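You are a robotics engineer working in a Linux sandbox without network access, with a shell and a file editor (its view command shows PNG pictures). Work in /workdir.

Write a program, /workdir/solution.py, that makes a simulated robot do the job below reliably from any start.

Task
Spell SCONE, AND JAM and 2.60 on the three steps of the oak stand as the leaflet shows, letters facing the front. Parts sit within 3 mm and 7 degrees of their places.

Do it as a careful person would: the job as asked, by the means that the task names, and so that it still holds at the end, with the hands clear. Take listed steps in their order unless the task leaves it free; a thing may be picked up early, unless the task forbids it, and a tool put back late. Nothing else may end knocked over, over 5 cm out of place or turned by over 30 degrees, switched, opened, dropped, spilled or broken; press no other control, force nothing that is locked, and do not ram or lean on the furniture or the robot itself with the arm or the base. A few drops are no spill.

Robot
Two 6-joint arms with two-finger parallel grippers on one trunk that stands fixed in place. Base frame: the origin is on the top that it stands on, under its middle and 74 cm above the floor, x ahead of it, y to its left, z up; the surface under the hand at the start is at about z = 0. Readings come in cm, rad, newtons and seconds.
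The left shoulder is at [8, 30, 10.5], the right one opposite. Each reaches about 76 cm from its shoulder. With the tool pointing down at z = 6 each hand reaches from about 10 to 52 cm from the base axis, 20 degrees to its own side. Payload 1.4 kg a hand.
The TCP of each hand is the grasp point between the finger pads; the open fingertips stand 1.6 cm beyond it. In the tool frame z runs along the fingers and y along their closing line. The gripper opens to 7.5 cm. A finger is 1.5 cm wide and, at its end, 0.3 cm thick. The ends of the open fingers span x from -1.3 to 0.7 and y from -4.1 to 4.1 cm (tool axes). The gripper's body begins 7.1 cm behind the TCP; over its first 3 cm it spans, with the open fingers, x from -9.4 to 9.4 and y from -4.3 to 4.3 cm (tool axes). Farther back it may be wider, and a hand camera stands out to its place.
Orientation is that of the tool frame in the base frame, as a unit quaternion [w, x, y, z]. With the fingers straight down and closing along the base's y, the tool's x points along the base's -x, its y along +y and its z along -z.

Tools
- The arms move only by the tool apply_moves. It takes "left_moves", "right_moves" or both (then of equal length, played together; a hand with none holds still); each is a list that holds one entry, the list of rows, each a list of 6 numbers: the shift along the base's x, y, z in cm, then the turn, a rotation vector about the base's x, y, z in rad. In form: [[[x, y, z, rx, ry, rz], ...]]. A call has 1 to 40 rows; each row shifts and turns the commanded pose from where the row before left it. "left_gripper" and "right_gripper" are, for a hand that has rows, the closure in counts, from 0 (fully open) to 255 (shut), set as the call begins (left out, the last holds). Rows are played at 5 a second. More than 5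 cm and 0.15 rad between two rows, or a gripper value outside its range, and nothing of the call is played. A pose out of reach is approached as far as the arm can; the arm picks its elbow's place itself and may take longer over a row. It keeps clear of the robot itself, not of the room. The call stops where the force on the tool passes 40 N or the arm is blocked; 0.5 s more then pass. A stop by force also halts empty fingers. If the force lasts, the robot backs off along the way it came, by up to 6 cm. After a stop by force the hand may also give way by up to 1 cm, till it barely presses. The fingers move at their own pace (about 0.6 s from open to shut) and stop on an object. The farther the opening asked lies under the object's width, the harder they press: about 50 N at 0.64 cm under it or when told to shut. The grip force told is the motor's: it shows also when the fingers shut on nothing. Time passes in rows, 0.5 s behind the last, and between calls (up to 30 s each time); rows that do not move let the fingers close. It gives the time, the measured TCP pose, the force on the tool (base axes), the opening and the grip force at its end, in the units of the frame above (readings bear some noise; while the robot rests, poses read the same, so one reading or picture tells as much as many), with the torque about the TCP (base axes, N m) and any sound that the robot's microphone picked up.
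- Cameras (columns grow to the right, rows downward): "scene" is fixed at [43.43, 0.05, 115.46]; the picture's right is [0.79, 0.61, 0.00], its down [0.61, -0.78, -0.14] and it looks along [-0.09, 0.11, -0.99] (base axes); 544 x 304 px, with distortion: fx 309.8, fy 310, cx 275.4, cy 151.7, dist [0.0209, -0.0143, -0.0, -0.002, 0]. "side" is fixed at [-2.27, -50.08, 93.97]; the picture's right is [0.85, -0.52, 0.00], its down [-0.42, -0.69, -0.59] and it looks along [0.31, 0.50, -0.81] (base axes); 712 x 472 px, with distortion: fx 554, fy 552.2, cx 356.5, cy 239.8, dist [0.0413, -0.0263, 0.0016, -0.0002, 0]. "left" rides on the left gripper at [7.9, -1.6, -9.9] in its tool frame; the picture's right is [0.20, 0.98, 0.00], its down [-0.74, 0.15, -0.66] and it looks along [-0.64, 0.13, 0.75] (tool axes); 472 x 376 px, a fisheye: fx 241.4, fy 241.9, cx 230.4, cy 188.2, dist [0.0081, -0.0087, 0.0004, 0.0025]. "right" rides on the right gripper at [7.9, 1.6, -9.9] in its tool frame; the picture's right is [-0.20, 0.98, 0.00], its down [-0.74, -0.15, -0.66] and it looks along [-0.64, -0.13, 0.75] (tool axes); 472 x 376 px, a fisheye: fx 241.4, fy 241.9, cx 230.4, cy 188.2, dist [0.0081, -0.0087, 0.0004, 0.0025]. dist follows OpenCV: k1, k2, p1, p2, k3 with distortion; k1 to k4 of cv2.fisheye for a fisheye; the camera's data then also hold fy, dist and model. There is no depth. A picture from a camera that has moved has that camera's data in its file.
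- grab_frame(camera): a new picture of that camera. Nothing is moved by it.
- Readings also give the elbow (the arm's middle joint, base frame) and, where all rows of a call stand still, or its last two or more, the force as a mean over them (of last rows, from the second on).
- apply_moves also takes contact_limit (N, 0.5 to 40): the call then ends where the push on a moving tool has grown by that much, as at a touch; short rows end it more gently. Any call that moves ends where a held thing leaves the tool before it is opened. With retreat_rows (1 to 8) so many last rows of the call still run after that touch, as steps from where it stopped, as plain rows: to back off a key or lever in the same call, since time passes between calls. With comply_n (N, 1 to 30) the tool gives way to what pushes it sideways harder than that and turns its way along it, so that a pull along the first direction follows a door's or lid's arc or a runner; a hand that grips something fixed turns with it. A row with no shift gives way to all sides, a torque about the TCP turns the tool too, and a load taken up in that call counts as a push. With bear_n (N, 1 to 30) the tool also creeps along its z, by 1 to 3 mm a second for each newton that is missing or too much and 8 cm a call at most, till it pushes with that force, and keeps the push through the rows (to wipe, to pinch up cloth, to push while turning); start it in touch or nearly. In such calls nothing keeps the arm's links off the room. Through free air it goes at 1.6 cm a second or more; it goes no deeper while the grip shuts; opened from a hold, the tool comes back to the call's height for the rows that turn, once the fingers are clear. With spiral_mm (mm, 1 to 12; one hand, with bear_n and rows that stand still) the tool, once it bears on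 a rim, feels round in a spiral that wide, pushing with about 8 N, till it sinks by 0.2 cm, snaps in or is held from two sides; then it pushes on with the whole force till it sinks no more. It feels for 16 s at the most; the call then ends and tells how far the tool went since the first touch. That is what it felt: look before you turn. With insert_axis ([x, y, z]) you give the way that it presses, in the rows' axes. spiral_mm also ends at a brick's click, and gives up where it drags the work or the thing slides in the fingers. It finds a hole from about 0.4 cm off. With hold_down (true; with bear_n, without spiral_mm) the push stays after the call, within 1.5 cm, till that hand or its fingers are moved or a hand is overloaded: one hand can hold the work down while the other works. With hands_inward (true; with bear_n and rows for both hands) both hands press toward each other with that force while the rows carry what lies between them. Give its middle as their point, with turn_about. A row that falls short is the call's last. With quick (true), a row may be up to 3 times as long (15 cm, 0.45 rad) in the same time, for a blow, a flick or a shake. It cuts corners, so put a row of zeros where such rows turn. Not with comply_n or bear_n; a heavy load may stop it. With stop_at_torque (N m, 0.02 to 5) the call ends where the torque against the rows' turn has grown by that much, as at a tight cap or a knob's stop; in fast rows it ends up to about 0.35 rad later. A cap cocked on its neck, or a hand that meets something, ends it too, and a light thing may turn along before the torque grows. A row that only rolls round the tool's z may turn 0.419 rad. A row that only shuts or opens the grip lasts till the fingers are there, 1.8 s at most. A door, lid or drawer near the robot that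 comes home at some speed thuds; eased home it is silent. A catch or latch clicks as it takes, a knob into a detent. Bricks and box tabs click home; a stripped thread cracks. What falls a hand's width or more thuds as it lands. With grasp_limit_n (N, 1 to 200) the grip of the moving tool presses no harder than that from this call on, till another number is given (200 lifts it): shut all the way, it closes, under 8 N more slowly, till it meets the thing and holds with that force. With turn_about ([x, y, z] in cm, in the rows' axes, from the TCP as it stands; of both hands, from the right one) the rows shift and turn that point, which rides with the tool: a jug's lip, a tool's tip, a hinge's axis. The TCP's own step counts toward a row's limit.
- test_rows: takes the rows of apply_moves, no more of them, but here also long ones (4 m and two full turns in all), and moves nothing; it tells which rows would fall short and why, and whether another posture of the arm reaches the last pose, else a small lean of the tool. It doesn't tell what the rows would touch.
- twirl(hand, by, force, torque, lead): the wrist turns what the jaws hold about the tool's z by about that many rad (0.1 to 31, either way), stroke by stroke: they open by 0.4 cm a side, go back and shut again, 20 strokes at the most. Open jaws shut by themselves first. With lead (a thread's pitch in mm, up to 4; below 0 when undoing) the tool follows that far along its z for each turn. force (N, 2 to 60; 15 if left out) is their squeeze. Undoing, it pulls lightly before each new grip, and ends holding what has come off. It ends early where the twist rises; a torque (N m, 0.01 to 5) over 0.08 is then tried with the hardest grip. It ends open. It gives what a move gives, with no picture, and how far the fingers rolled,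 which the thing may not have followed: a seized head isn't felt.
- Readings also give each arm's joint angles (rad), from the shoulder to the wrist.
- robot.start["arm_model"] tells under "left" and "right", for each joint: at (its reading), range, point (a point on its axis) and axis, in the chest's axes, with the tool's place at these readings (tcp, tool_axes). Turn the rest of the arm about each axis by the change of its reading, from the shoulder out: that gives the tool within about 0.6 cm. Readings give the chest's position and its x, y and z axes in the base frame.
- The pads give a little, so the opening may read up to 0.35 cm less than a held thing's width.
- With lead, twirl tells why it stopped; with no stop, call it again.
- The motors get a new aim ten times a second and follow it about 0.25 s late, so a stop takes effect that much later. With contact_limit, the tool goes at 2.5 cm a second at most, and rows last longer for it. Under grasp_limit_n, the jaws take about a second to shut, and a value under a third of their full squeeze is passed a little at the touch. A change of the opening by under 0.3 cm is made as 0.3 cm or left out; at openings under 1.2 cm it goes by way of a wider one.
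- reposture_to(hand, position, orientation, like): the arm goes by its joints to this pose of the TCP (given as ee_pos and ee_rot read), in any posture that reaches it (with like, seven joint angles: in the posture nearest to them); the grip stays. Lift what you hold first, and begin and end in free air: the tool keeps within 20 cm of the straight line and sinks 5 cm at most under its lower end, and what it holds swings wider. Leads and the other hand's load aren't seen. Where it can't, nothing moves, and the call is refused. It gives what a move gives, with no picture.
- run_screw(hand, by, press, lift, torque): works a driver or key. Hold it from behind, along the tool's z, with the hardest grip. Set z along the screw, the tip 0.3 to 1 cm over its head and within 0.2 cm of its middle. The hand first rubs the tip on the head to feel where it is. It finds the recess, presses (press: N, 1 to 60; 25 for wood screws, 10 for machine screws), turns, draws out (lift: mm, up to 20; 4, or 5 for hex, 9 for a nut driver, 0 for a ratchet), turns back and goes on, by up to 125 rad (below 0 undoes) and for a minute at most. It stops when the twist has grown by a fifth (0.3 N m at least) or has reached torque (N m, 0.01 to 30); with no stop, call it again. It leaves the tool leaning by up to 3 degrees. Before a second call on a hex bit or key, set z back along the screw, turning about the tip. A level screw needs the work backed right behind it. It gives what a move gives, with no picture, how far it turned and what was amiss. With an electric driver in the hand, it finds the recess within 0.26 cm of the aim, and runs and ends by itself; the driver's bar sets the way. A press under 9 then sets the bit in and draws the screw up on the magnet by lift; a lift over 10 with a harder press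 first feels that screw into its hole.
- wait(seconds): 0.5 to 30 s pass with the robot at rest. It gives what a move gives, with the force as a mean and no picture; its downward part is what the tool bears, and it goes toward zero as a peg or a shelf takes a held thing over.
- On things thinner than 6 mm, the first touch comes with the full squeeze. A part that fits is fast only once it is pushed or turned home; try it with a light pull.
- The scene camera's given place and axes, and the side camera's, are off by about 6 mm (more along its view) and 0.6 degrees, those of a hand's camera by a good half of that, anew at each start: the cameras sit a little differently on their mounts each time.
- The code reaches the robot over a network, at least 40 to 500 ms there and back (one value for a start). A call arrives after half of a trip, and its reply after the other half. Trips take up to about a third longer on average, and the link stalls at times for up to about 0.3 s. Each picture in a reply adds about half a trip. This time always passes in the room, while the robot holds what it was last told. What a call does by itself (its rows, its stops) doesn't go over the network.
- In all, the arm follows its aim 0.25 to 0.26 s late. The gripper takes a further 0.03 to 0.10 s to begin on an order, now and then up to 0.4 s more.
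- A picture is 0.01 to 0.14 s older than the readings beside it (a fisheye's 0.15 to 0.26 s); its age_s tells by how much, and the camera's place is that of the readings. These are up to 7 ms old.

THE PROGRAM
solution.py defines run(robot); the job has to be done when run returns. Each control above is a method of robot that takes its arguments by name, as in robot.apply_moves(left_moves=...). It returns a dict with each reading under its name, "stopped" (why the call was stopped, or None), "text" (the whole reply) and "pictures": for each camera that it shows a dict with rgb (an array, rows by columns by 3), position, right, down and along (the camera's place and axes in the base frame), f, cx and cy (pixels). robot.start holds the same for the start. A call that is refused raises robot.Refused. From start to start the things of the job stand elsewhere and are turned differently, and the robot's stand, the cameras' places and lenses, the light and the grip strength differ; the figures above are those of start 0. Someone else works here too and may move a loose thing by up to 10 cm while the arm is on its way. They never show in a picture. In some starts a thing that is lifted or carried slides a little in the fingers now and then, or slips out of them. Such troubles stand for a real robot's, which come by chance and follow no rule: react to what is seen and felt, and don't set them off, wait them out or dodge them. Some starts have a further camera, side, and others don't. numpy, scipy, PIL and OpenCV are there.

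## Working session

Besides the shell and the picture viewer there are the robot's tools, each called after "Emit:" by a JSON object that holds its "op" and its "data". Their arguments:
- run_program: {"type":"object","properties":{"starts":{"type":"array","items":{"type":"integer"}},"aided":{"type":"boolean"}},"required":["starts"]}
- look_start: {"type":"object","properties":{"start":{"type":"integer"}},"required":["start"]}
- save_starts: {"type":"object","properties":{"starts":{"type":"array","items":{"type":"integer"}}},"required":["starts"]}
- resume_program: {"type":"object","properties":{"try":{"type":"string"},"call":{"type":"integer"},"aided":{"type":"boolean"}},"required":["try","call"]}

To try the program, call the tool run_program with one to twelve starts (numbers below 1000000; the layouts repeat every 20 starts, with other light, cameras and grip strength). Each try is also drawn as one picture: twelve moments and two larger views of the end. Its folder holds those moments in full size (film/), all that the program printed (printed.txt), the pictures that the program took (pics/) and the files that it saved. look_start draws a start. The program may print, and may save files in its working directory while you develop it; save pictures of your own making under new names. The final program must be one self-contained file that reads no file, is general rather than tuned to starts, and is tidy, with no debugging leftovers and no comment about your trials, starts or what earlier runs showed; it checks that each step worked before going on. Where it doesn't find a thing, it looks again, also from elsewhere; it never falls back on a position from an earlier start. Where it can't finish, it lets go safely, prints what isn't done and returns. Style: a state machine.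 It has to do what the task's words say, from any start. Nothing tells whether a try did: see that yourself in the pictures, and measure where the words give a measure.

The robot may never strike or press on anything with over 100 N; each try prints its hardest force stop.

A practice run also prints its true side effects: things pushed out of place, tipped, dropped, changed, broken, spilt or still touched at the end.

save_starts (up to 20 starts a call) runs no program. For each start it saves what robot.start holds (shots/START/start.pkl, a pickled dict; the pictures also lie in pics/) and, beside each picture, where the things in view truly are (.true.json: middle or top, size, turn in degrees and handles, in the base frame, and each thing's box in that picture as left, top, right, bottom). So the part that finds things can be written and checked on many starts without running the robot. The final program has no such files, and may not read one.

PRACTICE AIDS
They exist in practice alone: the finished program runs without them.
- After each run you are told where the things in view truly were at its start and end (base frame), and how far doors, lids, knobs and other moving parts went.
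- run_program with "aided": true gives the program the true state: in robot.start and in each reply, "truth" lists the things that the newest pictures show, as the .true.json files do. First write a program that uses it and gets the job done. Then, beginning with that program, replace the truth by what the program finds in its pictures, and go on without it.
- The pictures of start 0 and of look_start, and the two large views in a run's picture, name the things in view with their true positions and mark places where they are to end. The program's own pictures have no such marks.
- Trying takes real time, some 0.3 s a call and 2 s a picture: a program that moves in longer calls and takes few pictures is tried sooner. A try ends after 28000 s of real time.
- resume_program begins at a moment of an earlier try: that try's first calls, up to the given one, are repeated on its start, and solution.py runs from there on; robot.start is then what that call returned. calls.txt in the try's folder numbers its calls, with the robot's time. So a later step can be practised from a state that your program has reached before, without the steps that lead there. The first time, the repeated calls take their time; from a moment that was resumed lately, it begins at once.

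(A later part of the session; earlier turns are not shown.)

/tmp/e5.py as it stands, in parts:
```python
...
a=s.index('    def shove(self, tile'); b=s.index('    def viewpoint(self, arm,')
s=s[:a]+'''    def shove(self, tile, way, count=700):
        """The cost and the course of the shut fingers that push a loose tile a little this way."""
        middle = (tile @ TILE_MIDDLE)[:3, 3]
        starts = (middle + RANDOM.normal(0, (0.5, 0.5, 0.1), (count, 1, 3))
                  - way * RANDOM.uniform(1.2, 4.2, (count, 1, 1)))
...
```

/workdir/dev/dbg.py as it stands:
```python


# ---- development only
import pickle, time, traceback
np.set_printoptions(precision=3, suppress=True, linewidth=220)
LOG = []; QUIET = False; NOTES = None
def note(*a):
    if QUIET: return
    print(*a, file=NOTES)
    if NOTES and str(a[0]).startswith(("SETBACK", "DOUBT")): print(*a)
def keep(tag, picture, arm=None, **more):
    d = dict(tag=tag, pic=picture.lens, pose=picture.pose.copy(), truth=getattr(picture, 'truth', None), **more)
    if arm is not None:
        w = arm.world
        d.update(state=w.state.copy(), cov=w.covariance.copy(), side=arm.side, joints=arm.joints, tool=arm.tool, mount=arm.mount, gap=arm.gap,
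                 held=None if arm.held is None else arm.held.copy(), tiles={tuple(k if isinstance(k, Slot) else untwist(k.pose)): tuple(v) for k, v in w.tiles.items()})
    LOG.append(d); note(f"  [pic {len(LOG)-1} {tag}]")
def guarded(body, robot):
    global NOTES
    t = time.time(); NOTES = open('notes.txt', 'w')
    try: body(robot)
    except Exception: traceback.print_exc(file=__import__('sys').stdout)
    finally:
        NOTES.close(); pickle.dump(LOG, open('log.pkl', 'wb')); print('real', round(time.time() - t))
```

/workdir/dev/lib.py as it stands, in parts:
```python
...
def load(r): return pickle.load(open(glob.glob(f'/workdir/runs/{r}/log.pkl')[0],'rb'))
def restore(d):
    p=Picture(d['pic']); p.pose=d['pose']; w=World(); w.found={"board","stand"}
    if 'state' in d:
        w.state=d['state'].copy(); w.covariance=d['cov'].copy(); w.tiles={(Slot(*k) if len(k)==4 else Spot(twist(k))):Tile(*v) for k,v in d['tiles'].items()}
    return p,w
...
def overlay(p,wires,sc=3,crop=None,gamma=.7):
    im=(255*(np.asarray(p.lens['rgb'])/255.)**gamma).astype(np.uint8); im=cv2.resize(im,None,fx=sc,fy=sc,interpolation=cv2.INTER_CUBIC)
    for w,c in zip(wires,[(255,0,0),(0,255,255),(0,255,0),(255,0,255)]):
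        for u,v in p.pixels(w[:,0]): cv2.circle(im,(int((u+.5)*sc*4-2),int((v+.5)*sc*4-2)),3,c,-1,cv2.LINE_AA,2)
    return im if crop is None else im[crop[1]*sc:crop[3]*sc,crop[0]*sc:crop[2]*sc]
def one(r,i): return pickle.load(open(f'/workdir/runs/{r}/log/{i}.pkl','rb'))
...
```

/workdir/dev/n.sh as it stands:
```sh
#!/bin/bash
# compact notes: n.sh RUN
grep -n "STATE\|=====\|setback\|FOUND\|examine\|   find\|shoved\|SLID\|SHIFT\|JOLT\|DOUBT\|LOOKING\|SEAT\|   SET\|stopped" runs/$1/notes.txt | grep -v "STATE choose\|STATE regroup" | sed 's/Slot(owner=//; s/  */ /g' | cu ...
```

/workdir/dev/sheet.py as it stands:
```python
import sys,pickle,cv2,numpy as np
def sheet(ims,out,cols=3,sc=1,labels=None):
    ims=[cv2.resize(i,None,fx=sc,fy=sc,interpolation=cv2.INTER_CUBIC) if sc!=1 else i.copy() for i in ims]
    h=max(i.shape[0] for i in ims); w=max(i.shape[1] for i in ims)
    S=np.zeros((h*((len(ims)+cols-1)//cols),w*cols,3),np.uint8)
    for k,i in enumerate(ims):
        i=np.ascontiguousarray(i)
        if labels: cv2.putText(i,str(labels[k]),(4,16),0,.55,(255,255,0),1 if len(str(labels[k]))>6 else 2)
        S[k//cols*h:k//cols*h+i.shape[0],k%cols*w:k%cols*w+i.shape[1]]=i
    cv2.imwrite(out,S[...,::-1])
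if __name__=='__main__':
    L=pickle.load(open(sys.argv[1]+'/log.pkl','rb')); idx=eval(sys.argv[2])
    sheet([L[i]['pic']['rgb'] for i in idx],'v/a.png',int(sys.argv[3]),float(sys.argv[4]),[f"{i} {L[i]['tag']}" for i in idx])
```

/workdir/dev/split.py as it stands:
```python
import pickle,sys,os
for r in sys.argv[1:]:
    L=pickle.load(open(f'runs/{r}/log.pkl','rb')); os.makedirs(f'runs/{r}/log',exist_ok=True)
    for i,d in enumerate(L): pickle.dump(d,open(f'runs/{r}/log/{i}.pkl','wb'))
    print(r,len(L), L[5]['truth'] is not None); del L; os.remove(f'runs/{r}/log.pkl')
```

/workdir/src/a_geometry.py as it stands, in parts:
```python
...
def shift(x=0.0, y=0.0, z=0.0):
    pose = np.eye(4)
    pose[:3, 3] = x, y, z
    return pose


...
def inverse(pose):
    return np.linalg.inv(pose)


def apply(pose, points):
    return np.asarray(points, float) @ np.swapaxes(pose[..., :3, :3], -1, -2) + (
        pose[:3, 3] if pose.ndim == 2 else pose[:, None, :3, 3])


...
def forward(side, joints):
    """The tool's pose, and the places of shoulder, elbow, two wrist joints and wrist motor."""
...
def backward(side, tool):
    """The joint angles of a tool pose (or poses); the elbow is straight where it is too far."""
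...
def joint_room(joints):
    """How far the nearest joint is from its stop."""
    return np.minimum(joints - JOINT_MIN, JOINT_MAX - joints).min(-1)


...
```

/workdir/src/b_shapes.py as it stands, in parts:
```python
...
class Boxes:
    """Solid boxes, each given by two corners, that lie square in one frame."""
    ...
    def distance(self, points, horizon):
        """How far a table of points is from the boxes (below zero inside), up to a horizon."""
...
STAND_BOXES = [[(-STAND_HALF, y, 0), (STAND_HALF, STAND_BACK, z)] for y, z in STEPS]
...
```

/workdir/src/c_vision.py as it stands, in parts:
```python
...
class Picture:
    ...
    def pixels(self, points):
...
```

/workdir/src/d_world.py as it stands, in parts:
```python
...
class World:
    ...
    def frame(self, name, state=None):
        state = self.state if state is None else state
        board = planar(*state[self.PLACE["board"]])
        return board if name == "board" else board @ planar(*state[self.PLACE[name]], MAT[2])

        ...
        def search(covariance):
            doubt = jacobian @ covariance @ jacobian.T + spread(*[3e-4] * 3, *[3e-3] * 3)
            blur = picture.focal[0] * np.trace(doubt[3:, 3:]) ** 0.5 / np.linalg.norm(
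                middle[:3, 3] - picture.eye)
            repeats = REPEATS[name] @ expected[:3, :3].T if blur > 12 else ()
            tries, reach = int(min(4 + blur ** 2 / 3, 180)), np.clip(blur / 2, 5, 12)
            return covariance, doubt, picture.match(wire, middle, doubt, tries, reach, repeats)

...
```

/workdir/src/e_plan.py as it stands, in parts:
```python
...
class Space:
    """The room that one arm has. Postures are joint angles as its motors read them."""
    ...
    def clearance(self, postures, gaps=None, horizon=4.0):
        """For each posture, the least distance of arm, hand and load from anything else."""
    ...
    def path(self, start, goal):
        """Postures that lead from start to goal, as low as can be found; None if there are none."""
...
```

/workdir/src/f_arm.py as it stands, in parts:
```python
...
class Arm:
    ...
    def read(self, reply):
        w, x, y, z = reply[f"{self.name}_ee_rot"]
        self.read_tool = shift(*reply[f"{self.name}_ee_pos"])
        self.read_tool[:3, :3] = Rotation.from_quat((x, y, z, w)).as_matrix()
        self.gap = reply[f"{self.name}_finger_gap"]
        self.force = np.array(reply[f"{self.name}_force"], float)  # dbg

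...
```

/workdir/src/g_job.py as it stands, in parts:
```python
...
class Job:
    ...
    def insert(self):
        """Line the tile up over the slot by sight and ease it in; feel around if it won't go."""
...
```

Emit:
{"op": "run_program", "data": {"starts": [511,517,518,506], "aided": true}}

```text
start 511: the program ran to its end; ended at 535 s after 157 calls; force stops 1, the hardest at 47 N; side effects: none; picture: runs/025_start511/film.png
truly, at the start (base frame, cm): oak letter stand middle [33.4, 6.1, 10.8], turned -91.0 degrees; letter a tile middle [45.0, 41.1, 3.8], turned -91.0 degrees; letter a tile middle [44.9, 34.9, 3.8], turned -91.0 degrees; letter c tile middle [44.8, 28.7, 3.8], turned -91.0 degrees; letter d tile middle [36.5, 41.2, 3.8], turned -91.0 degrees; letter e tile middle [36.4, 35.0, 3.8], turned -91.0 degrees; letter j tile middle [36.3, 28.8, 3.8], turned -91.0 degrees; letter m tile middle [28.0, 41.4, 3.8], turned -91.0 degrees; letter n tile middle [27.9, 35.2, 3.8], turned -91.0 degrees; letter n tile middle [27.8, 29.0, 3.8], turned -91.0 degrees; letter o tile middle [43.9, -16.9, 3.8], turned -91.0 degrees; letter s tile middle [43.7, -29.3, 3.8], turned -91.0 degrees; figure nought tile middle [35.3, -22.9, 3.8], turned -91.0 degrees; figure two tile middle [35.2, -29.1, 3.8], turned -91.0 degrees; figure six tile middle [26.7, -29.0, 3.8], turned -91.0 degrees; letter r tile middle [43.8, -23.1, 3.8], turned -91.0 degrees
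truly, at the end (base frame, cm): oak letter stand middle [33.4, 6.1, 10.8], turned -91.0 degrees; letter a tile middle [45.0, 41.1, 3.8], turned -91.0 degrees; letter a tile middle [44.9, 34.9, 3.8], turned -91.0 degrees; letter c tile middle [44.8, 28.7, 3.8], turned -91.0 degrees; letter d tile middle [36.5, 41.2, 3.8], turned -91.0 degrees; letter e tile middle [36.4, 35.0, 3.8], turned -91.0 degrees; letter j tile middle [36.3, 28.8, 3.8], turned -91.0 degrees; letter m tile middle [32.6, -5.3, 8.8], turned -91.0 degrees; letter n tile middle [27.9, 35.2, 3.8], turned -91.0 degrees; letter n tile middle [27.8, 29.0, 3.8], turned -91.0 degrees; letter o tile middle [43.9, -16.9, 3.8], turned -91.0 degrees; letter s tile middle [43.7, -29.3, 3.8], turned -91.0 degrees; figure nought tile middle [35.3, -22.9, 3.8], turned -91.0 degrees; figure two tile middle [35.2, -29.1, 3.8], turned -91.0 degrees; figure six tile middle [43.6, 7.6, 1.4], turned -1.0 degrees; figure five tile middle [26.8, -22.8, 3.8], turned -91.0 degrees
['M', '6']
Setback in carry: dropped on purpose
Setback in carry: dropped on purpose
Setback in shove: the hand was stopped: stopped in row 23 (left hand): the force on the tool passed its limit at 47 N (the readings are from after the stop); the commanded pose is now the measured one
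Setback in shove: no hand can get at the tile 6
Setback in shove: no hand can get at the tile 6
Setback in shove: no hand can get at the tile 6
Not done: the 6 of the bottom step isn't in its place.
real 781

start 517: the program ran to its end; ended at 734 s after 227 calls; force stops 0; side effects: none; picture: runs/025_start517/film.png
truly, at the start (base frame, cm): oak letter stand middle [35.3, 2.9, 10.8], turned -168.0 degrees; letter a tile middle [44.7, 30.6, 3.8], turned -90.0 degrees; letter a tile middle [44.7, 24.4, 3.8], turned -90.0 degrees; letter c tile middle [44.8, 18.2, 3.8], turned -90.0 degrees; letter d tile middle [36.2, 30.6, 3.8], turned -90.0 degrees; letter e tile middle [36.2, 24.4, 3.8], turned -90.0 degrees; letter j tile middle [36.3, 18.2, 3.8], turned -90.0 degrees; letter m tile middle [27.7, 30.5, 3.8], turned -90.0 degrees; letter n tile middle [27.7, 24.3, 3.8], turned -90.0 degrees; letter n tile middle [27.8, 18.1, 3.8], turned -90.0 degrees; letter o tile middle [45.0, -27.4, 3.8], turned -90.0 degrees; letter s tile middle [45.0, -39.8, 3.8], turned -90.0 degrees; figure nought tile middle [36.5, -33.6, 3.8], turned -90.0 degrees; figure two tile middle [36.5, -39.8, 3.8], turned -90.0 degrees; figure six tile middle [28.0, -39.9, 3.8], turned -90.0 degrees; letter t tile middle [36.5, -27.4, 3.8], turned -90.0 degrees
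truly, at the end (base frame, cm): oak letter stand middle [35.3, 2.9, 10.8], turned -168.0 degrees; letter a tile middle [44.7, 30.6, 3.8], turned -90.0 degrees; letter a tile middle [44.7, 24.4, 3.8], turned -90.0 degrees; letter c tile middle [44.8, 18.2, 3.8], turned -90.0 degrees; letter d tile middle [38.9, 4.2, 8.8], turned -169.0 degrees; letter e tile middle [36.2, 24.4, 3.8], turned -90.0 degrees; letter j tile middle [36.3, 18.2, 3.8], turned -90.0 degrees; letter m tile middle [27.7, 30.5, 3.8], turned -90.0 degrees; letter n tile middle [32.5, -2.5, 12.6], turned -168.0 degrees; letter n tile middle [27.8, 18.1, 3.8], turned -90.0 degrees; letter o tile middle [45.0, -27.4, 3.8], turned -90.0 degrees; letter s tile middle [45.0, -39.8, 3.8], turned -90.0 degrees; figure nought tile middle [36.5, -33.6, 3.8], turned -90.0 degrees; figure two tile middle [36.5, -39.8, 3.8], turned -90.0 degrees; figure six tile middle [28.0, -39.9, 3.8], turned -90.0 degrees; figure five tile middle [28.0, -33.7, 3.8], turned -90.0 degrees
['D', 'N']
Setback in carry: dropped on purpose
Setback in carry: dropped on purpose
real 1115

start 518: the program ran to its end; ended at 639 s after 233 calls; force stops 0; side effects: none; picture: runs/025_start518/film.png
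truly, at the start (base frame, cm): oak letter stand middle [32.7, 0.1, 10.8], turned -92.0 degrees; letter a tile middle [45.0, 34.9, 3.8], turned -92.0 degrees; letter a tile middle [44.8, 28.7, 3.8], turned -92.0 degrees; letter c tile middle [44.5, 22.5, 3.8], turned -92.0 degrees; letter d tile middle [36.5, 35.2, 3.8], turned -92.0 degrees; letter e tile middle [36.3, 29.0, 3.8], turned -92.0 degrees; letter j tile middle [36.0, 22.8, 3.8], turned -92.0 degrees; letter m tile middle [28.0, 35.5, 3.8], turned -92.0 degrees; letter n tile middle [27.8, 29.3, 3.8], turned -92.0 degrees; letter n tile middle [27.5, 23.1, 3.8], turned -92.0 degrees; letter o tile middle [42.7, -23.1, 3.8], turned -92.0 degrees; letter s tile middle [42.2, -35.5, 3.8], turned -92.0 degrees; figure nought tile middle [34.0, -28.9, 3.8], turned -92.0 degrees; figure two tile middle [33.7, -35.1, 3.8], turned -92.0 degrees; figure six tile middle [25.2, -34.8, 3.8], turned -92.0 degrees; letter r tile middle [42.5, -29.3, 3.8], turned -92.0 degrees
truly, at the end (base frame, cm): oak letter stand middle [32.7, 0.1, 10.8], turned -92.0 degrees; letter a tile middle [45.0, 34.9, 3.8], turned 88.0 degrees; letter a tile middle [31.9, -7.4, 8.8], turned -92.0 degrees; letter c tile middle [44.5, 22.5, 3.8], turned -92.0 degrees; letter d tile middle [36.5, 35.2, 3.8], turned -92.0 degrees; letter e tile middle [36.3, 29.0, 3.8], turned -92.0 degrees; letter j tile middle [36.0, 22.8, 3.8], turned -92.0 degrees; letter m tile middle [28.0, 35.5, 3.8], turned -92.0 degrees; letter n tile middle [24.9, -45.9, 0.4], turned -124.0 degrees; letter n tile middle [37.2, -3.9, 12.6], turned -92.0 degrees; letter o tile middle [42.7, -23.1, 3.8], turned -92.0 degrees; letter s tile middle [42.2, -35.5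, 3.8], turned -92.0 degrees; figure nought tile middle [34.0, -28.9, 3.8], turned -92.0 degrees; figure two tile middle [33.7, -35.1, 3.8], turned -92.0 degrees; figure six tile middle [25.2, -34.8, 3.8], turned -92.0 degrees; figure five tile middle [25.5, -28.6, 3.8], turned -92.0 degrees
['A', 'N']
Setback in carry: dropped on purpose
Setback in carry: the hand was stopped: stopped in row 13 (left hand): the held thing left the tool; the commanded pose is now the measured one
Setback in gather: the fingers missed the tile
Setback in search: a tile N can't be found
real 939

start 506: the program ran to its end; ended at 651 s after 199 calls; force stops 0; side effects: none; picture: runs/025_start506/film.png
truly, at the start (base frame, cm): oak letter stand middle [34.0, -2.0, 10.8], turned -54.0 degrees; letter a tile middle [45.0, 35.2, 3.8], turned -90.0 degrees; letter a tile middle [45.0, 29.0, 3.8], turned -90.0 degrees; letter c tile middle [45.0, 22.8, 3.8], turned -90.0 degrees; letter d tile middle [36.5, 35.2, 3.8], turned -90.0 degrees; letter e tile middle [36.5, 29.0, 3.8], turned -90.0 degrees; letter j tile middle [36.5, 22.8, 3.8], turned -90.0 degrees; letter m tile middle [28.0, 35.2, 3.8], turned -90.0 degrees; letter n tile middle [28.0, 29.0, 3.8], turned -90.0 degrees; letter n tile middle [28.0, 22.8, 3.8], turned -90.0 degrees; letter o tile middle [45.0, -22.8, 3.8], turned -90.0 degrees; letter s tile middle [45.0, -35.2, 3.8], turned -90.0 degrees; figure nought tile middle [36.5, -29.0, 3.8], turned -90.0 degrees; figure two tile middle [36.5, -35.2, 3.8], turned -90.0 degrees; figure six tile middle [28.0, -35.2, 3.8], turned -90.0 degrees; letter r tile middle [45.0, -29.0, 3.8], turned -90.0 degrees
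truly, at the end (base frame, cm): oak letter stand middle [34.0, -2.0, 10.8], turned -54.0 degrees; letter a tile middle [45.0, 35.2, 3.8], turned -90.0 degrees; letter a tile middle [45.0, 29.0, 3.8], turned -90.0 degrees; letter c tile middle [45.0, 22.8, 3.8], turned -90.0 degrees; letter d tile middle [36.5, 35.2, 3.8], turned -90.0 degrees; letter e tile middle [36.5, 29.0, 3.8], turned -90.0 degrees; letter j tile middle [35.8, -5.4, 8.8], turned -53.0 degrees; letter m tile middle [28.0, 35.2, 3.8], turned -90.0 degrees; letter n tile middle [28.0, 29.0, 3.8], turned -90.0 degrees; letter n tile middle [28.0, 22.8, 3.8], turned -90.0 degrees; letter o tile middle [45.0, -22.8, 3.8], turned -90.0 degrees; letter s tile middle [45.0, -35.2, 3.8], turned -90.0 degrees; figure nought tile middle [31.6, -8.4, 5.0], turned -54.0 degrees; figure two tile middle [36.5, -35.2, 3.8], turned -90.0 degrees; figure six tile middle [28.0, -35.2, 3.8], turned -90.0 degrees; figure five tile middle [28.0, -29.0, 3.8], turned -90.0 degrees
['J', '0']
Setback in carry: dropped on purpose
Setback in carry: dropped on purpose
Setback in search: there is no free path
real 1029
```

```bash
cd /workdir; for r in 511 518 506; do echo == $r; dev/n.sh 025_start$r 150 | grep -v "STATE"; grep -c NARROW runs/025_start$r/notes.txt; done
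```

```text
== 511
45:===== M cost 5.17 side 1 width 0.8 tilt 5 ('board', array([-35.2, -8.5, 1. ]), array([0., 0., 1.]), False) ('stand', array([-11.4, -5.7, 1.2]), arr
70:setback: dropped on purpose
85: examine [46.451 2.746 2.149]
103: find [15.492 63.598] None [46.583 3.228 1.4 ] [ 0. -1. 0.]
105:FOUND None None [ 2.301 10.461 1.4 ] [ 0. 1. -0.]
107:===== M cost 20.07 side 1 width 3.2 tilt 10 ('board', array([-0.378, 11.278, 1.4 ]), array([ 0., 1., -0.]), False) ('board', array([-15. , -17.2, 
146: SET [-0.004 0.003 -0.002 0.064 -0.035 0.093] [ 3.2 -0.1 17.3]
155:FOUND None None [-15. -20. 0.4] [0. 1. 0.]
157:===== M cost 12.78 side -1 width 5.6 tilt 50 ('board', array([-15. , -17.2, 0.4]), array([0., 1., 0.]), False) ('board', array([46.1 , -8.425, 1.6
196: SET [0.001 0.01 0.005 0.228 0.169 0.126] [-0.2 -0.5 2.7]
217:FOUND M None [47.5 -6. 1.6] [-1. 0. -0.]
219:===== M cost 5.81 side -1 width 0.8 tilt 50 ('board', array([48.9 , -3.575, 1.6 ]), array([-1., 0., -0.]), False) ('board', array([47.5, -6. , 0. 
253: SET [-0. 0.011 0.002 0.171 -0.075 0.285] [ 0.1 -0.6 2. ]
260: SHIFTED
262:===== M cost 0.04 side -1 width 0.8 tilt 5 ('board', array([47.346, -6.165, 0.014]), array([-0.003, 0.005, 1. ]), False) ('stand', array([11.4, -0
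270: SHIFTED
306: SEAT [-0.025 0.029 -1.123] [ 0.9 1.2 -0.7]
315:===== 6 cost 0.01 side -1 width 0.8 tilt 5 ('board', array([35.2, -8.5, 1. ]), array([0., 0., 1.]), False) ('stand', array([ 0. , -5.7, 1.2]), arr
337:setback: dropped on purpose
349: examine [43.882 7.063 2.194]
372: find [10.782 58.007] None [43.716 7.693 1.4 ] [ 0. -1. 0.]
374:FOUND None None [-1.676 7.76 1.4 ] [ 0. 1. -0.]
377:===== SHOVE 9.251993427566012 1
385: > 25 rows t=416.9 gap=0.0 F=[-0.2 2.5 4.7] stopped in row 23 (left hand): the force on the tool passed its limit at 47 N (the readings are from a
386:setback: the hand was stopped: stopped in row 23 (left hand): the force on the tool passed its limit at 47 N (the readings are from after the stop
392:===== SHOVE inf None
393:setback: no hand can get at the tile 6
400: examine [43.726 7.685 1.4 ]
424: find [21.114 64.587] None [43.694 7.783 1.4 ] [ 0. -1. 0.]
426:FOUND None None [-1.782 7.712 1.4 ] [ 0. 1. -0.]
430:===== SHOVE inf None
431:setback: no hand can get at the tile 6
437: examine [43.694 7.783 1.4 ]
460: find [18.582 70.832] None [43.767 7.828 1.4 ] [ 0. -1. 0.]
462:FOUND None None [-1.811 7.788 1.4 ] [ 0. 1. -0.]
465:===== SHOVE inf None
466:setback: no hand can get at the tile 6
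472: examine [43.767 7.828 1.4 ]
496: find [19.819 60.232] None [43.724 7.804 1.4 ] [0. 1. 0.]
498:FOUND None None [-1.788 7.744 1.4 ] [0. 1. 0.]
1
== 518
44:===== A cost 0.21 side 1 width 0.8 tilt 15 ('board', array([-35.2, 8.5, 1. ]), array([0., 0., 1.]), False) ('stand', array([ 7.6, -0.5, 5. ]), arra
69:setback: dropped on purpose
81: examine [45.889 1.267 2.189]
102: find [14.294 76.214] None [45.769 1.424 2.6 ] [1. 0. 0.]
121:FOUND None None [-2.417 10.11 2.6 ] [ 1. 0. -0.]
123:===== A cost 11.36 side 1 width 0.8 tilt 30 ('board', array([-5.169, 10.629, 2.6 ]), array([ 1., 0., -0.]), False) ('board', array([-17.425, -18.6
160: SET [-0.007 0.027 -0.004 0.381 0.028 -0.035] [2.2 1.9 7.3]
165: JOLT from 0.52 [ 0.001 0.002 0.002 -0.041 -0.002 0.017]
177:FOUND A None [-15. -20. 1.6] [ 1. 0. -0.]
179:===== A cost 11.02 side 1 width 0.8 tilt 40 ('board', array([-12.575, -21.4 , 1.6 ]), array([ 1., 0., -0.]), False) ('stand', array([-11.4, -0.5, 
191: JOLT from 0.43 [-0.001 0.001 0. 0.017 0.02 0.054]
212: SLID False
226: SEAT [ 0.025 0.071 -1.001] [ 0.5 -0.6 0.3]
235:===== A cost 5.28 side 1 width 0.8 tilt 5 ('stand', array([-11.4, -0.5, 5. ]), array([0., 0., 1.]), True) ('board', array([-35.2, 8.5, 1. ]), arra
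273: SEAT [-0.087 0.019 -1.12 ] [0.7 0.1 0.2]
282:===== A cost 0.25 side 1 width 0.8 tilt 20 ('board', array([-29. , 8.5, 1. ]), array([0., 0., 1.]), False) ('stand', array([ 7.6, -0.5, 5. ]), arr
319: SEAT [ 0.109 -0.062 -1.049] [0. 0.1 0.5]
328:===== N cost 1.00 side 1 width 0.8 tilt 25 ('board', array([-29. , -8.5, 1. ]), array([0., 0., 1.]), False) ('stand', array([3.8, 4.7, 8.8]), arra
347: > 25 rows t=309.4 gap=0.0 F=[-0.1 0.6 -0.3] stopped in row 13 (left hand): the held thing left the tool; the commanded pose is now the measured o
348:setback: the hand was stopped: stopped in row 13 (left hand): the held thing left the tool; the commanded pose is now the measured one
360: examine [29.322 26.399 2.844]
379: find [37.774 75.642] None [28.773 26.769 2.671] [ 0. -1. -0.015]
381:FOUND None None [-26.915 -8.127 2.671] [0. 1. 0.015]
383:===== N cost 12.25 side -1 width 5.6 tilt 50 ('board', array([-28.224, -10.603, 2.63 ]), array([0. , 1. , 0.015]), False) ('board', array([48.9 , 
420: SET [-0.006 0.023 0.004 0.296 0.011 0.053] [-0.4 0.3 2.5]
427: SHIFTED
442:FOUND None None [47.15 -5.722 1.591] [ 1. 0.001 -0.001]
444:===== N cost 11.39 side -1 width 5.6 tilt 0 ('board', array([48.625, -3.341, 1.593]), array([ 1. , 0.001, -0.001]), False) ('board', array([ 12.57
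464:setback: the fingers missed the tile
470: examine [ 27.571 -47.218 1.591]
586: examine [ 23.66 -45.235 0.847]
639:setback: a tile N can't be found
643:===== N cost 1.01 side 1 width 0.8 tilt 25 ('board', array([-22.8, -8.5, 1. ]), array([0., 0., 1.]), False) ('stand', array([3.8, 4.7, 8.8]), arra
680: SEAT [ 0.048 -0.14 -0.864] [ 1.1 -0.4 0.7]
0
== 506
44:===== J cost 0.11 side 1 width 0.8 tilt 15 ('board', array([-22.8, 0. , 1. ]), array([0., 0., 1.]), False) ('stand', array([ 3.8, -0.5, 5. ]), arra
69:setback: dropped on purpose
81: examine [41.591 11.609 1.976]
106: find [35.088 67.084] None [41.677 11.612 1.4 ] [ 0. -1. 0.]
108:FOUND J None [-10.693 6.368 1.4 ] [ 0. -1. 0.]
110:===== J cost 19.94 side 1 width 3.2 tilt 10 ('board', array([-7.984, 5.661, 1.4 ]), array([ 0., -1., 0.]), False) ('board', array([ 15. , -22.8, 0
146: SET [ 0.007 -0.001 0.002 0.005 -0.02 0.125] [ 0.9 -2.3 4.1]
155:===== J cost 12.78 side 1 width 5.6 tilt 50 ('board', array([ 15. , -22.8, 0.4]), array([ 0., -1., 0.]), False) ('board', array([-48.9 , -3.575, 1
190: SET [-0. 0.002 -0.007 0.024 -0.126 0.138] [-0.9 -1.4 1.2]
198:===== J cost 5.86 side 1 width 5.6 tilt 0 ('board', array([-48.9 , -3.575, 1.6 ]), array([-1., 0., 0.]), False) ('board', array([-46.1 , -3.575, 1
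232: SET [-0.003 -0.003 0.005 -0.058 -0.093 0.145] [-0.1 -0.4 3.2]
240:===== J cost 0.86 side 1 width 0.8 tilt 40 ('board', array([-46.1 , -3.575, 1.6 ]), array([-1., 0., 0.]), False) ('stand', array([ 3.8, -0.5, 5. ]
282: SEAT [ 0.04 -0.005 -1.062] [-0.1 0.4 0.9]
291:===== 0 cost 0.00 side -1 width 0.8 tilt 5 ('board', array([29., 0., 1.]), array([0., 0., 1.]), False) ('stand', array([ 3.8, -5.7, 1.2]), array([
317: JOLT from 0.51 [ 0.007 0.011 0.001 -0.248 0.124 -0.043]
323:setback: dropped on purpose
329:setback: there is no free path
345: examine [32.24 17.647 2.052]
364: find [33.198 66.308] None [32.617 17.199 1.4 ] [0. 1. 0.]
366:FOUND None None [-15.874 -2.567 1.4 ] [0. 1. 0.]
368:===== 0 cost 21.13 side 1 width 5.6 tilt 40 ('board', array([-17.274, -4.992, 1.4 ]), array([0., 1., 0.]), False) ('board', array([-45.075, -7.4 ,
406: SET [-0.008 -0.005 -0.002 0.05 0.008 0.043] [-2.8 3.7 10.6]
415:FOUND None None [-47.5 -6. 0.4] [0. 1. 0.]
417:===== 0 cost 13.09 side 1 width 5.6 tilt 50 ('board', array([-45.075, -7.4 , 0.4 ]), array([0., 1., 0.]), False) ('board', array([-48.9 , -3.575, 
428: JOLT from 0.55 [ 0.004 -0.001 -0.001 -0.027 -0.004 -0.143]
454: SET [ 0.005 0.006 -0.003 0.165 -0.028 0.107] [0.1 1.8 2.9]
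475:FOUND 0 None [-47.5 -6. 1.6] [-1. 0. -0.]
477:===== 0 cost 6.09 side 1 width 5.6 tilt 10 ('board', array([-46.1 , -8.425, 1.6 ]), array([-1., 0., -0.]), False) ('board', array([-45.075, -4.6 ,
511: SET [-0.006 0.001 -0.004 -0.087 -0.019 0.096] [0.3 0.4 7.5]
519:===== 0 cost 1.26 side 1 width 0.8 tilt 40 ('board', array([-45.075, -4.6 , 1.6 ]), array([-1., 0., 0.]), False) ('stand', array([ 3.8, -5.7, 1.2]
569: SEAT [-0.082 -0.116 -1.041] [0.2 0.5 0.1]
577: LOOKING AGAIN
1
```

```bash
cd /workdir; sed -n 444,500p runs/025_start518/notes.txt | grep -v "arrival" | cut -c1-170;  echo ...; sed -n 586,612p runs/025_start518/notes.txt | grep -v "arrival" | cut -c1-170; echo; sed -n 377,392p runs/025_start511/notes.txt | cut -c1-150; sed -n 322,333p runs/025_start506/notes.txt | cut -c1-150
```

```text
===== N cost 11.39 side -1 width 5.6 tilt 0 ('board', array([48.625, -3.341,  1.593]), array([ 1.   ,  0.001, -0.001]), False) ('board', array([ 12.575, -21.4  ,   1.6  ]
STATE gather
   path 0
  > 12 rows t=437.1 gap=6.58 F=[ 1.  -0.4  0.6] {'right_gripper': 30}  [ 27.381 -47.505   7.303]
   board n=191 share=0.47 doubt=0.4 [-0.002  0.018  0.003 -0.516 -0.084 -0.427]
  [pic 47 glance]
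   tile n=131 51 50 [ 0.005 -0.001  0.013 -0.031 -0.053 -0.002]
  > 6 rows t=440.6 gap=6.58 F=[-0.4 -0.8 -0.1]   [ 27.546 -47.38    5.265]
   board n=178 share=0.43 doubt=0.2 [-0.002  0.003 -0.011 -0.227 -0.109  0.033]
  [pic 48 glance]
   tile n=132 48 48 [-0.003  0.     0.     0.019  0.011  0.006]
  > 7 rows t=444.2 gap=6.58 F=[0.6 1.  0.6]   [ 27.459 -47.415   3.179]
  > 5 rows t=445.8 gap=6.58 F=[ 0.5  0.  -0.3]   [ 27.359 -47.566   2.625]
   off [-0.005 -0.002 -0.003 -0.055  0.024  0.065] [ 0.5  0.  -0.3]
  > 3 rows t=447.4 gap=0.0 F=[0.3 0.  0.9] {'right_gripper': 255}  [ 27.439 -47.525   2.625]
  > 3 rows t=449.0 gap=6.64 F=[ 0.8 -0.8  1. ] {'right_gripper': 30}  [ 27.659 -47.613   2.653]
setback: the fingers missed the tile
STATE regroup
  > 7 rows t=451.0 gap=6.64 F=[ 0.5 -0.4 -0.7]   [ 27.469 -47.434   6.037]
STATE choose
STATE search
   examine [ 27.571 -47.218   1.591]
   path 7
  > 8 rows t=453.6 gap=2.35 F=[-0.9  0.6  1.7] {'right_gripper': 176}  [ 27.234 -51.255   9.379]
  [pic 49 glance]
   path 0
  > 9 rows t=456.4 gap=2.35 F=[ 0.7 -0.6  0.2] {'right_gripper': 176}  [ 23.224 -49.138   9.743]
  [pic 50 glance]
   path 0
  > 7 rows t=458.7 gap=2.35 F=[-0.6  0.4 -0.2] {'right_gripper': 176}  [ 25.037 -48.755   9.236]
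  [pic 51 glance]
   path 0
  > 7 rows t=461.1 gap=2.35 F=[-0.7  0.8  0.6] {'right_gripper': 176}  [ 21.801 -47.577   8.745]
  [pic 52 glance]
   path 0
  > 3 rows t=462.6 gap=2.35 F=[ 0.2 -0.3 -0.1] {'right_gripper': 176}  [ 21.658 -47.276   9.046]
  [pic 53 glance]
   path 0
  > 7 rows t=464.9 gap=2.35 F=[-0.2  0.6 -1.4] {'right_gripper': 176}  [ 24.994 -41.143  13.485]
   board n=225 share=0.70 doubt=0.5 [ 0.003  0.007  0.014 -0.105  0.153 -0.192]
  [pic 54 glance]
   path 0
  > 7 rows t=467.6 gap=2.35 F=[-0.2  0.2  0.1] {'right_gripper': 176}  [ 33.345 -27.353  14.379]
   board n=567 share=0.71 doubt=0.5 [ 0.009  0.014  0.002 -0.217  0.071 -0.294]
  [pic 55 glance]
...
   examine [ 23.66  -45.235   0.847]
   path 2
  > 12 rows t=546.8 gap=2.35 F=[-0.4  0.7  0.6] {'right_gripper': 176}  [ 23.681 -46.887   9.434]
  [pic 69 glance]
   path 0
  > 13 rows t=550.4 gap=2.35 F=[ 0.   0.4 -0.3] {'right_gripper': 176}  [ 21.343 -45.209   8.828]
  [pic 70 glance]
   path 0
  > 12 rows t=553.7 gap=2.35 F=[ 0.4 -0.7  0.3] {'right_gripper': 176}  [ 22.664 -48.643   9.939]
  [pic 71 glance]
   path 0
  > 5 rows t=555.6 gap=2.35 F=[-0.1  0.3  0.4] {'right_gripper': 176}  [ 22.371 -49.221   8.937]
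  [pic 72 glance]
   path 0
  > 6 rows t=557.7 gap=2.35 F=[ 1.1 -0.9  0.2] {'right_gripper': 176}  [ 23.123 -49.189   9.182]
  [pic 73 glance]
   path 1
  > 22 rows t=563.2 gap=2.35 F=[-0.3  0.7 -0.7] {'right_gripper': 176}  [ 45.811 -15.439  14.009]
   stand n=210 share=0.63 doubt=0.4 [ 0.002  0.006  0.006 -0.06   0.098 -0.155]
   board n=259 share=0.63 doubt=0.1 [ 0.001 -0.002 -0.002  0.008 -0.013  0.027]
  [pic 74 glance]

===== SHOVE 9.251993427566012 1
   path 396
  > 16 rows t=411.1 gap=0.0 F=[ 0.7 -0.3 -0.5] {'left_gripper': 255}  [45.986 16.178 11.691]
   arrival 0.33
   NARROW 8
   stand n=170 share=0.66 doubt=0.4 [-0.004  0.009 -0.001 -0.087 -0.057  0.091]
   board n=81 share=0.65 doubt=0.1 [ 0.001 -0.009 -0.     0.086  0.075  0.125]
  [pic 39 glance]
  > 25 rows t=416.9 gap=0.0 F=[-0.2  2.5  4.7]  stopped in row 23 (left hand): the force on the tool passed its limit at 47 N (the readings are from a
setback: the hand was stopped: stopped in row 23 (left hand): the force on the tool passed its limit at 47 N (the readings are from after the stop); t
STATE regroup
  > 7 rows t=418.9 gap=0.0 F=[-1.3 -0.6  0.4]   [44.582 13.941 12.93 ]
   arrival 0.39
STATE choose
STATE shove
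===== SHOVE inf None
  > 4 rows t=361.3 gap=1.99 F=[-0.6  0.3 -0.1] {'right_gripper': 186}  [32.94  19.052  9.756]
setback: dropped on purpose
STATE regroup
  > 8 rows t=363.7 gap=1.99 F=[ 0.1 -1.4 -0.9]   [32.784 20.146 13.066]
   arrival 0.11
STATE choose
STATE search
setback: there is no free path
STATE regroup
   eased 0.07
  > 7 rows t=378.6 gap=1.99 F=[-0.3 -1.2 -0.2]   [32.44  21.097 16.273]
   arrival 0.21
```

```bash
cd /workdir; export OMP_NUM_THREADS=1; grep -n "41[0-9]\.[0-9]" runs/025_start511/calls.txt | cut -c1-260 | head; ls runs/025_start511/film; cat dev/v_pics.py; python3 dev/split.py 025_start518; python3 dev/split.py 025_start511; python3 dev/v_pics.py 025_start518 "[46,47,48,49]"
```

```text
125:125 411.1 s apply_moves
126:126 411.2 s grab_frame
127:127 416.9 s apply_moves
128:128 418.9 s apply_moves
00_0s.png
01_14s.png
02_44s.png
03_69s.png
04_99s.png
05_148s.png
06_199s.png
07_243s.png
08_311s.png
09_373s.png
10_465s.png
11_535s.png
import sys; sys.path.insert(0,'dev')
from lib import *
r=sys.argv[1]; ims=[];lab=[]
for i in eval(sys.argv[2]):
    d=one(r,i); p,w=restore(d)
    sp=[moved(TILE_WIRE,w.seat(s)) for s in w.tiles if isinstance(s,Spot)]
    if d.get('held') is not None: sp.append(moved(TILE_WIRE,d['tool']@d['held']))
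    ims.append(overlay(p,[np.vstack(sp)] if sp else [],2,(110,30,360,270),.9)); lab.append(str(i))
sheet(ims,'v/a.png',4,1,lab)
025_start518 85 True
025_start511 50 True
```

View /workdir/v/a.png

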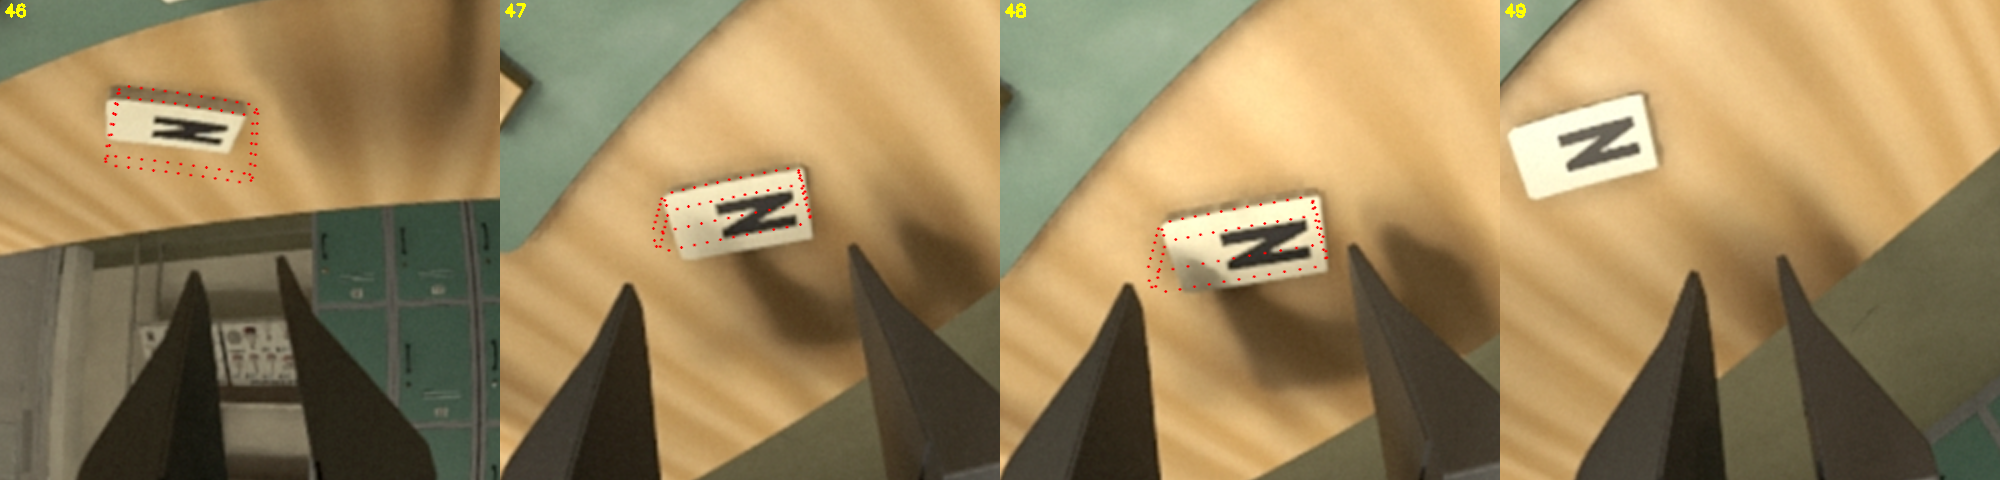

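```bash
cd /workdir; cat > solution.py <<'EOF'
import pickle
def run(robot):
    out={k:v for k,v in robot.start.items() if k!='pictures'}
    for c in ('scene','side','left','right'):
        try: out[c]=robot.grab_frame(camera=c)['pictures'][c]
        except Exception as e: print(c,e)
    print({k:v for k,v in out.items() if k.startswith('left_')})
    pickle.dump(out,open('moment.pkl','wb'))
EOF
grep -h "^385" <(grep -n "" runs/025_start511/notes.txt) | cut -c150-
```

```text
rom after the stop); the commanded pose is now the measured one [44.262 12.488  9.814]
```

Emit:
{"op": "resume_program", "data": {"try": "025_start511", "call": 127, "aided": true}}

```text
start 511: the program ran to its end; ended at 418 s after 4 calls; force stops 1, the hardest at 47 N; side effects: special stand is still touched; picture: runs/026_start511/film.png
truly, at the start (base frame, cm): oak letter stand middle [33.4, 6.1, 10.8], turned -91.0 degrees; letter a tile middle [45.0, 41.1, 3.8], turned -91.0 degrees; letter a tile middle [44.9, 34.9, 3.8], turned -91.0 degrees; letter c tile middle [44.8, 28.7, 3.8], turned -91.0 degrees; letter d tile middle [36.5, 41.2, 3.8], turned -91.0 degrees; letter e tile middle [36.4, 35.0, 3.8], turned -91.0 degrees; letter j tile middle [36.3, 28.8, 3.8], turned -91.0 degrees; letter m tile middle [28.0, 41.4, 3.8], turned -91.0 degrees; letter n tile middle [27.9, 35.2, 3.8], turned -91.0 degrees; letter n tile middle [27.8, 29.0, 3.8], turned -91.0 degrees; letter o tile middle [43.9, -16.9, 3.8], turned -91.0 degrees; letter s tile middle [43.7, -29.3, 3.8], turned -91.0 degrees; figure nought tile middle [35.3, -22.9, 3.8], turned -91.0 degrees; figure two tile middle [35.2, -29.1, 3.8], turned -91.0 degrees; figure six tile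 middle [26.7, -29.0, 3.8], turned -91.0 degrees; letter r tile middle [43.8, -23.1, 3.8], turned -91.0 degrees
truly, at the end (base frame, cm): oak letter stand middle [33.4, 6.1, 10.8], turned -91.0 degrees; letter a tile middle [45.0, 41.1, 3.8], turned -91.0 degrees; letter a tile middle [44.9, 34.9, 3.8], turned -91.0 degrees; letter c tile middle [44.8, 28.7, 3.8], turned -91.0 degrees; letter d tile middle [36.5, 41.2, 3.8], turned -91.0 degrees; letter e tile middle [36.4, 35.0, 3.8], turned -91.0 degrees; letter j tile middle [36.3, 28.8, 3.8], turned -91.0 degrees; letter m tile middle [32.6, -5.3, 8.8], turned -91.0 degrees; letter n tile middle [27.9, 35.2, 3.8], turned -91.0 degrees; letter n tile middle [27.8, 29.0, 3.8], turned -91.0 degrees; letter o tile middle [43.9, -16.9, 3.8], turned -91.0 degrees; letter s tile middle [43.7, -29.3, 3.8], turned -91.0 degrees; figure nought tile middle [35.3, -22.9, 3.8], turned -91.0 degrees; figure two tile middle [35.2, -29.1, 3.8], turned -91.0 degrees; letter tile board middle [35.9, 6.0, 1.1], turned -91.0 degrees; letter stand leaflet middle [63.3, 29.9, 13.3], turned -91.0 degrees
{'left_ee_pos': [44.15, 12.26, 9.72], 'left_ee_rot': [-0.02, 0.054, 0.973, -0.225], 'left_force': [-0.6, 2.2, 5.2], 'left_moment': [-0.05, 0.32, -0.11], 'left_finger_gap': 0.0, 'left_grasp_force': 0.1, 'left_joint angles': [0.246, 0.719, 0.0, 1.028, 1.344, 1.119, 0.148], 'left_elbow': [24.8, 25.3, 30.4]}
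```

```bash
cd /workdir; export OMP_NUM_THREADS=1 OPENBLAS_NUM_THREADS=1; ls runs/026_start511 runs/026_start511/pics; cat > /tmp/m1.py <<'EOF'
import sys; sys.path.insert(0,'dev')
from lib import *
m=pickle.load(open('runs/026_start511/moment.pkl','rb')); d=one('025_start511',39); p,w=restore(d)
q=m['left_ee_rot']; T=shift(*m['left_ee_pos']); T[:3,:3]=Rotation.from_quat((*q[1:],q[0])).as_matrix()
j=backward(1,T); sp=Space(w,1,0.0); tool,chain=forward(1,j+sp.error)
print('joints',j,'room',joint_room(j),'clear',sp.clearance(j[None]))
S=inverse(w.frame('stand')); print('chain in stand frame'); print(apply(S,chain))
skin=apply(tool,sp.skin); dd=Boxes(STAND_BOXES,w.frame('stand')).distance(skin[None],6.)[0]
for k in np.argsort(dd)[:5]: print('skin',sp.skin[k],'->',apply(S,skin[k]),round(dd[k],2))
# the stand's top back edge in tool axes
edge=apply(inverse(tool)@w.frame('stand'),[(x,8.3,19.6) for x in np.arange(-14.5,1,2)]); print(edge)
ims=[]
for c in ('scene','side','right'):
    if c in m:
        P=Picture(m[c]); im=overlay(P,[],3,None,.7); u,v=(P.pixels(apply(tool,[(0,0,-9)]))[0]*3).astype(int)
        if c!='right': ims.append(cv2.resize(im[max(v-220,0):v+220,max(u-260,0):u+260],(780,660)))
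sheet(ims,'v/a.png',2,1,['scene','side'][:len(ims)])
EOF
python3 /tmp/m1.py
```

```text
runs/026_start511:
calls.txt
film
film.png
moment.pkl
pics
printed.txt
solution.py

runs/026_start511/pics:
159_scene.json
159_scene.png
160_side.json
160_side.png
161_left.json
161_left.png
162_right.json
162_right.png
joints [0.247 0.719 1.028 1.344 1.118 0.148] room 0.19169052585955892 clear [0.566]
chain in stand frame
[[-22.906 -25.902   9.5  ]
 [-19.116  -8.822  29.27 ]
 [-13.662  15.755  30.931]
 [-13.596  16.054  23.538]
 [-12.514  20.931  23.744]]
skin [  2.5  -0.7 -11.3] -> [-10.776   8.866  19.429] 0.57
skin [  2.5  -1.8 -11.3] -> [-9.784  8.876 19.904] 0.65
skin [  5.   -0.7 -11. ] -> [-10.687   6.353  19.299] 0.95
skin [  5.   -1.8 -11. ] -> [-9.695  6.363 19.774] 0.95
skin [  2.5  -2.9 -11.3] -> [-8.792  8.887 20.379] 0.98
[[  3.134   2.591 -13.029]
 [  3.102   0.787 -12.166]
 [  3.07   -1.017 -11.302]
 [  3.038  -2.821 -10.439]
 [  3.005  -4.625  -9.576]
 [  2.973  -6.429  -8.713]
 [  2.941  -8.233  -7.85 ]
 [  2.908 -10.036  -6.987]]
```

```bash
cd /workdir; export OMP_NUM_THREADS=1 OPENBLAS_NUM_THREADS=1; python3 - <<'EOF'
import glob,re
out=[]
for f in sorted(glob.glob('runs/02[1-5]_*/notes.txt')):
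    L=open(f).read().splitlines()
    for i,l in enumerate(L):
        if l.startswith('   SET'):
            t=next((x for x in L[i:i+9] if 'tile n=' in x),None)
            if not t: continue
            n,a,b=map(float,re.search(r'n=(\d+) (-?\d+) (-?\d+)',t).groups())
            nxt=[x for x in L[i+9:i+70] if x.startswith(('setback','   held'))][:1]
            out.append((round(max(a,b)/(n+10),2),int(n),f[5:17],nxt[0][:28] if nxt and nxt[0][0]=='s' else 'ok'))
out.sort(); print(len(out)); print(*out[:14],sep='\n'); print([o[0] for o in out[14:]]); print([o for o in out[14:] if o[3]!='ok'])
EOF
```

```text
59
(0.27, 128, '022_start301', 'ok')
(0.29, 129, '022_start301', 'ok')
(0.29, 129, '022_start301', 'ok')
(0.3, 131, '025_start518', 'setback: the fingers missed ')
(0.31, 75, '021_start213', "setback: the tile isn't wher")
(0.32, 129, '022_start301', 'ok')
(0.36, 128, '024_start514', 'ok')
(0.37, 129, '022_start301', 'ok')
(0.38, 129, '022_start301', 'ok')
(0.38, 134, '021_start213', 'ok')
(0.4, 129, '022_start301', 'ok')
(0.4, 129, '022_start301', 'ok')
(0.41, 130, '022_start301', 'ok')
(0.41, 130, '022_start301', 'ok')
[0.42, 0.43, 0.45, 0.46, 0.47, 0.47, 0.47, 0.48, 0.48, 0.49, 0.49, 0.51, 0.51, 0.51, 0.52, 0.53, 0.53, 0.54, 0.54, 0.54, 0.55, 0.55, 0.55, 0.56, 0.56, 0.56, 0.57, 0.57, 0.57, 0.58, 0.58, 0.58, 0.59, 0.59, 0.6, 0.61, 0.61, 0.61, 0.61, 0.62, 0.62, 0.64, 0.65, 0.65, 0.68]
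[(0.56, 154, '024_start512', "setback: the tile isn't wher")]
```

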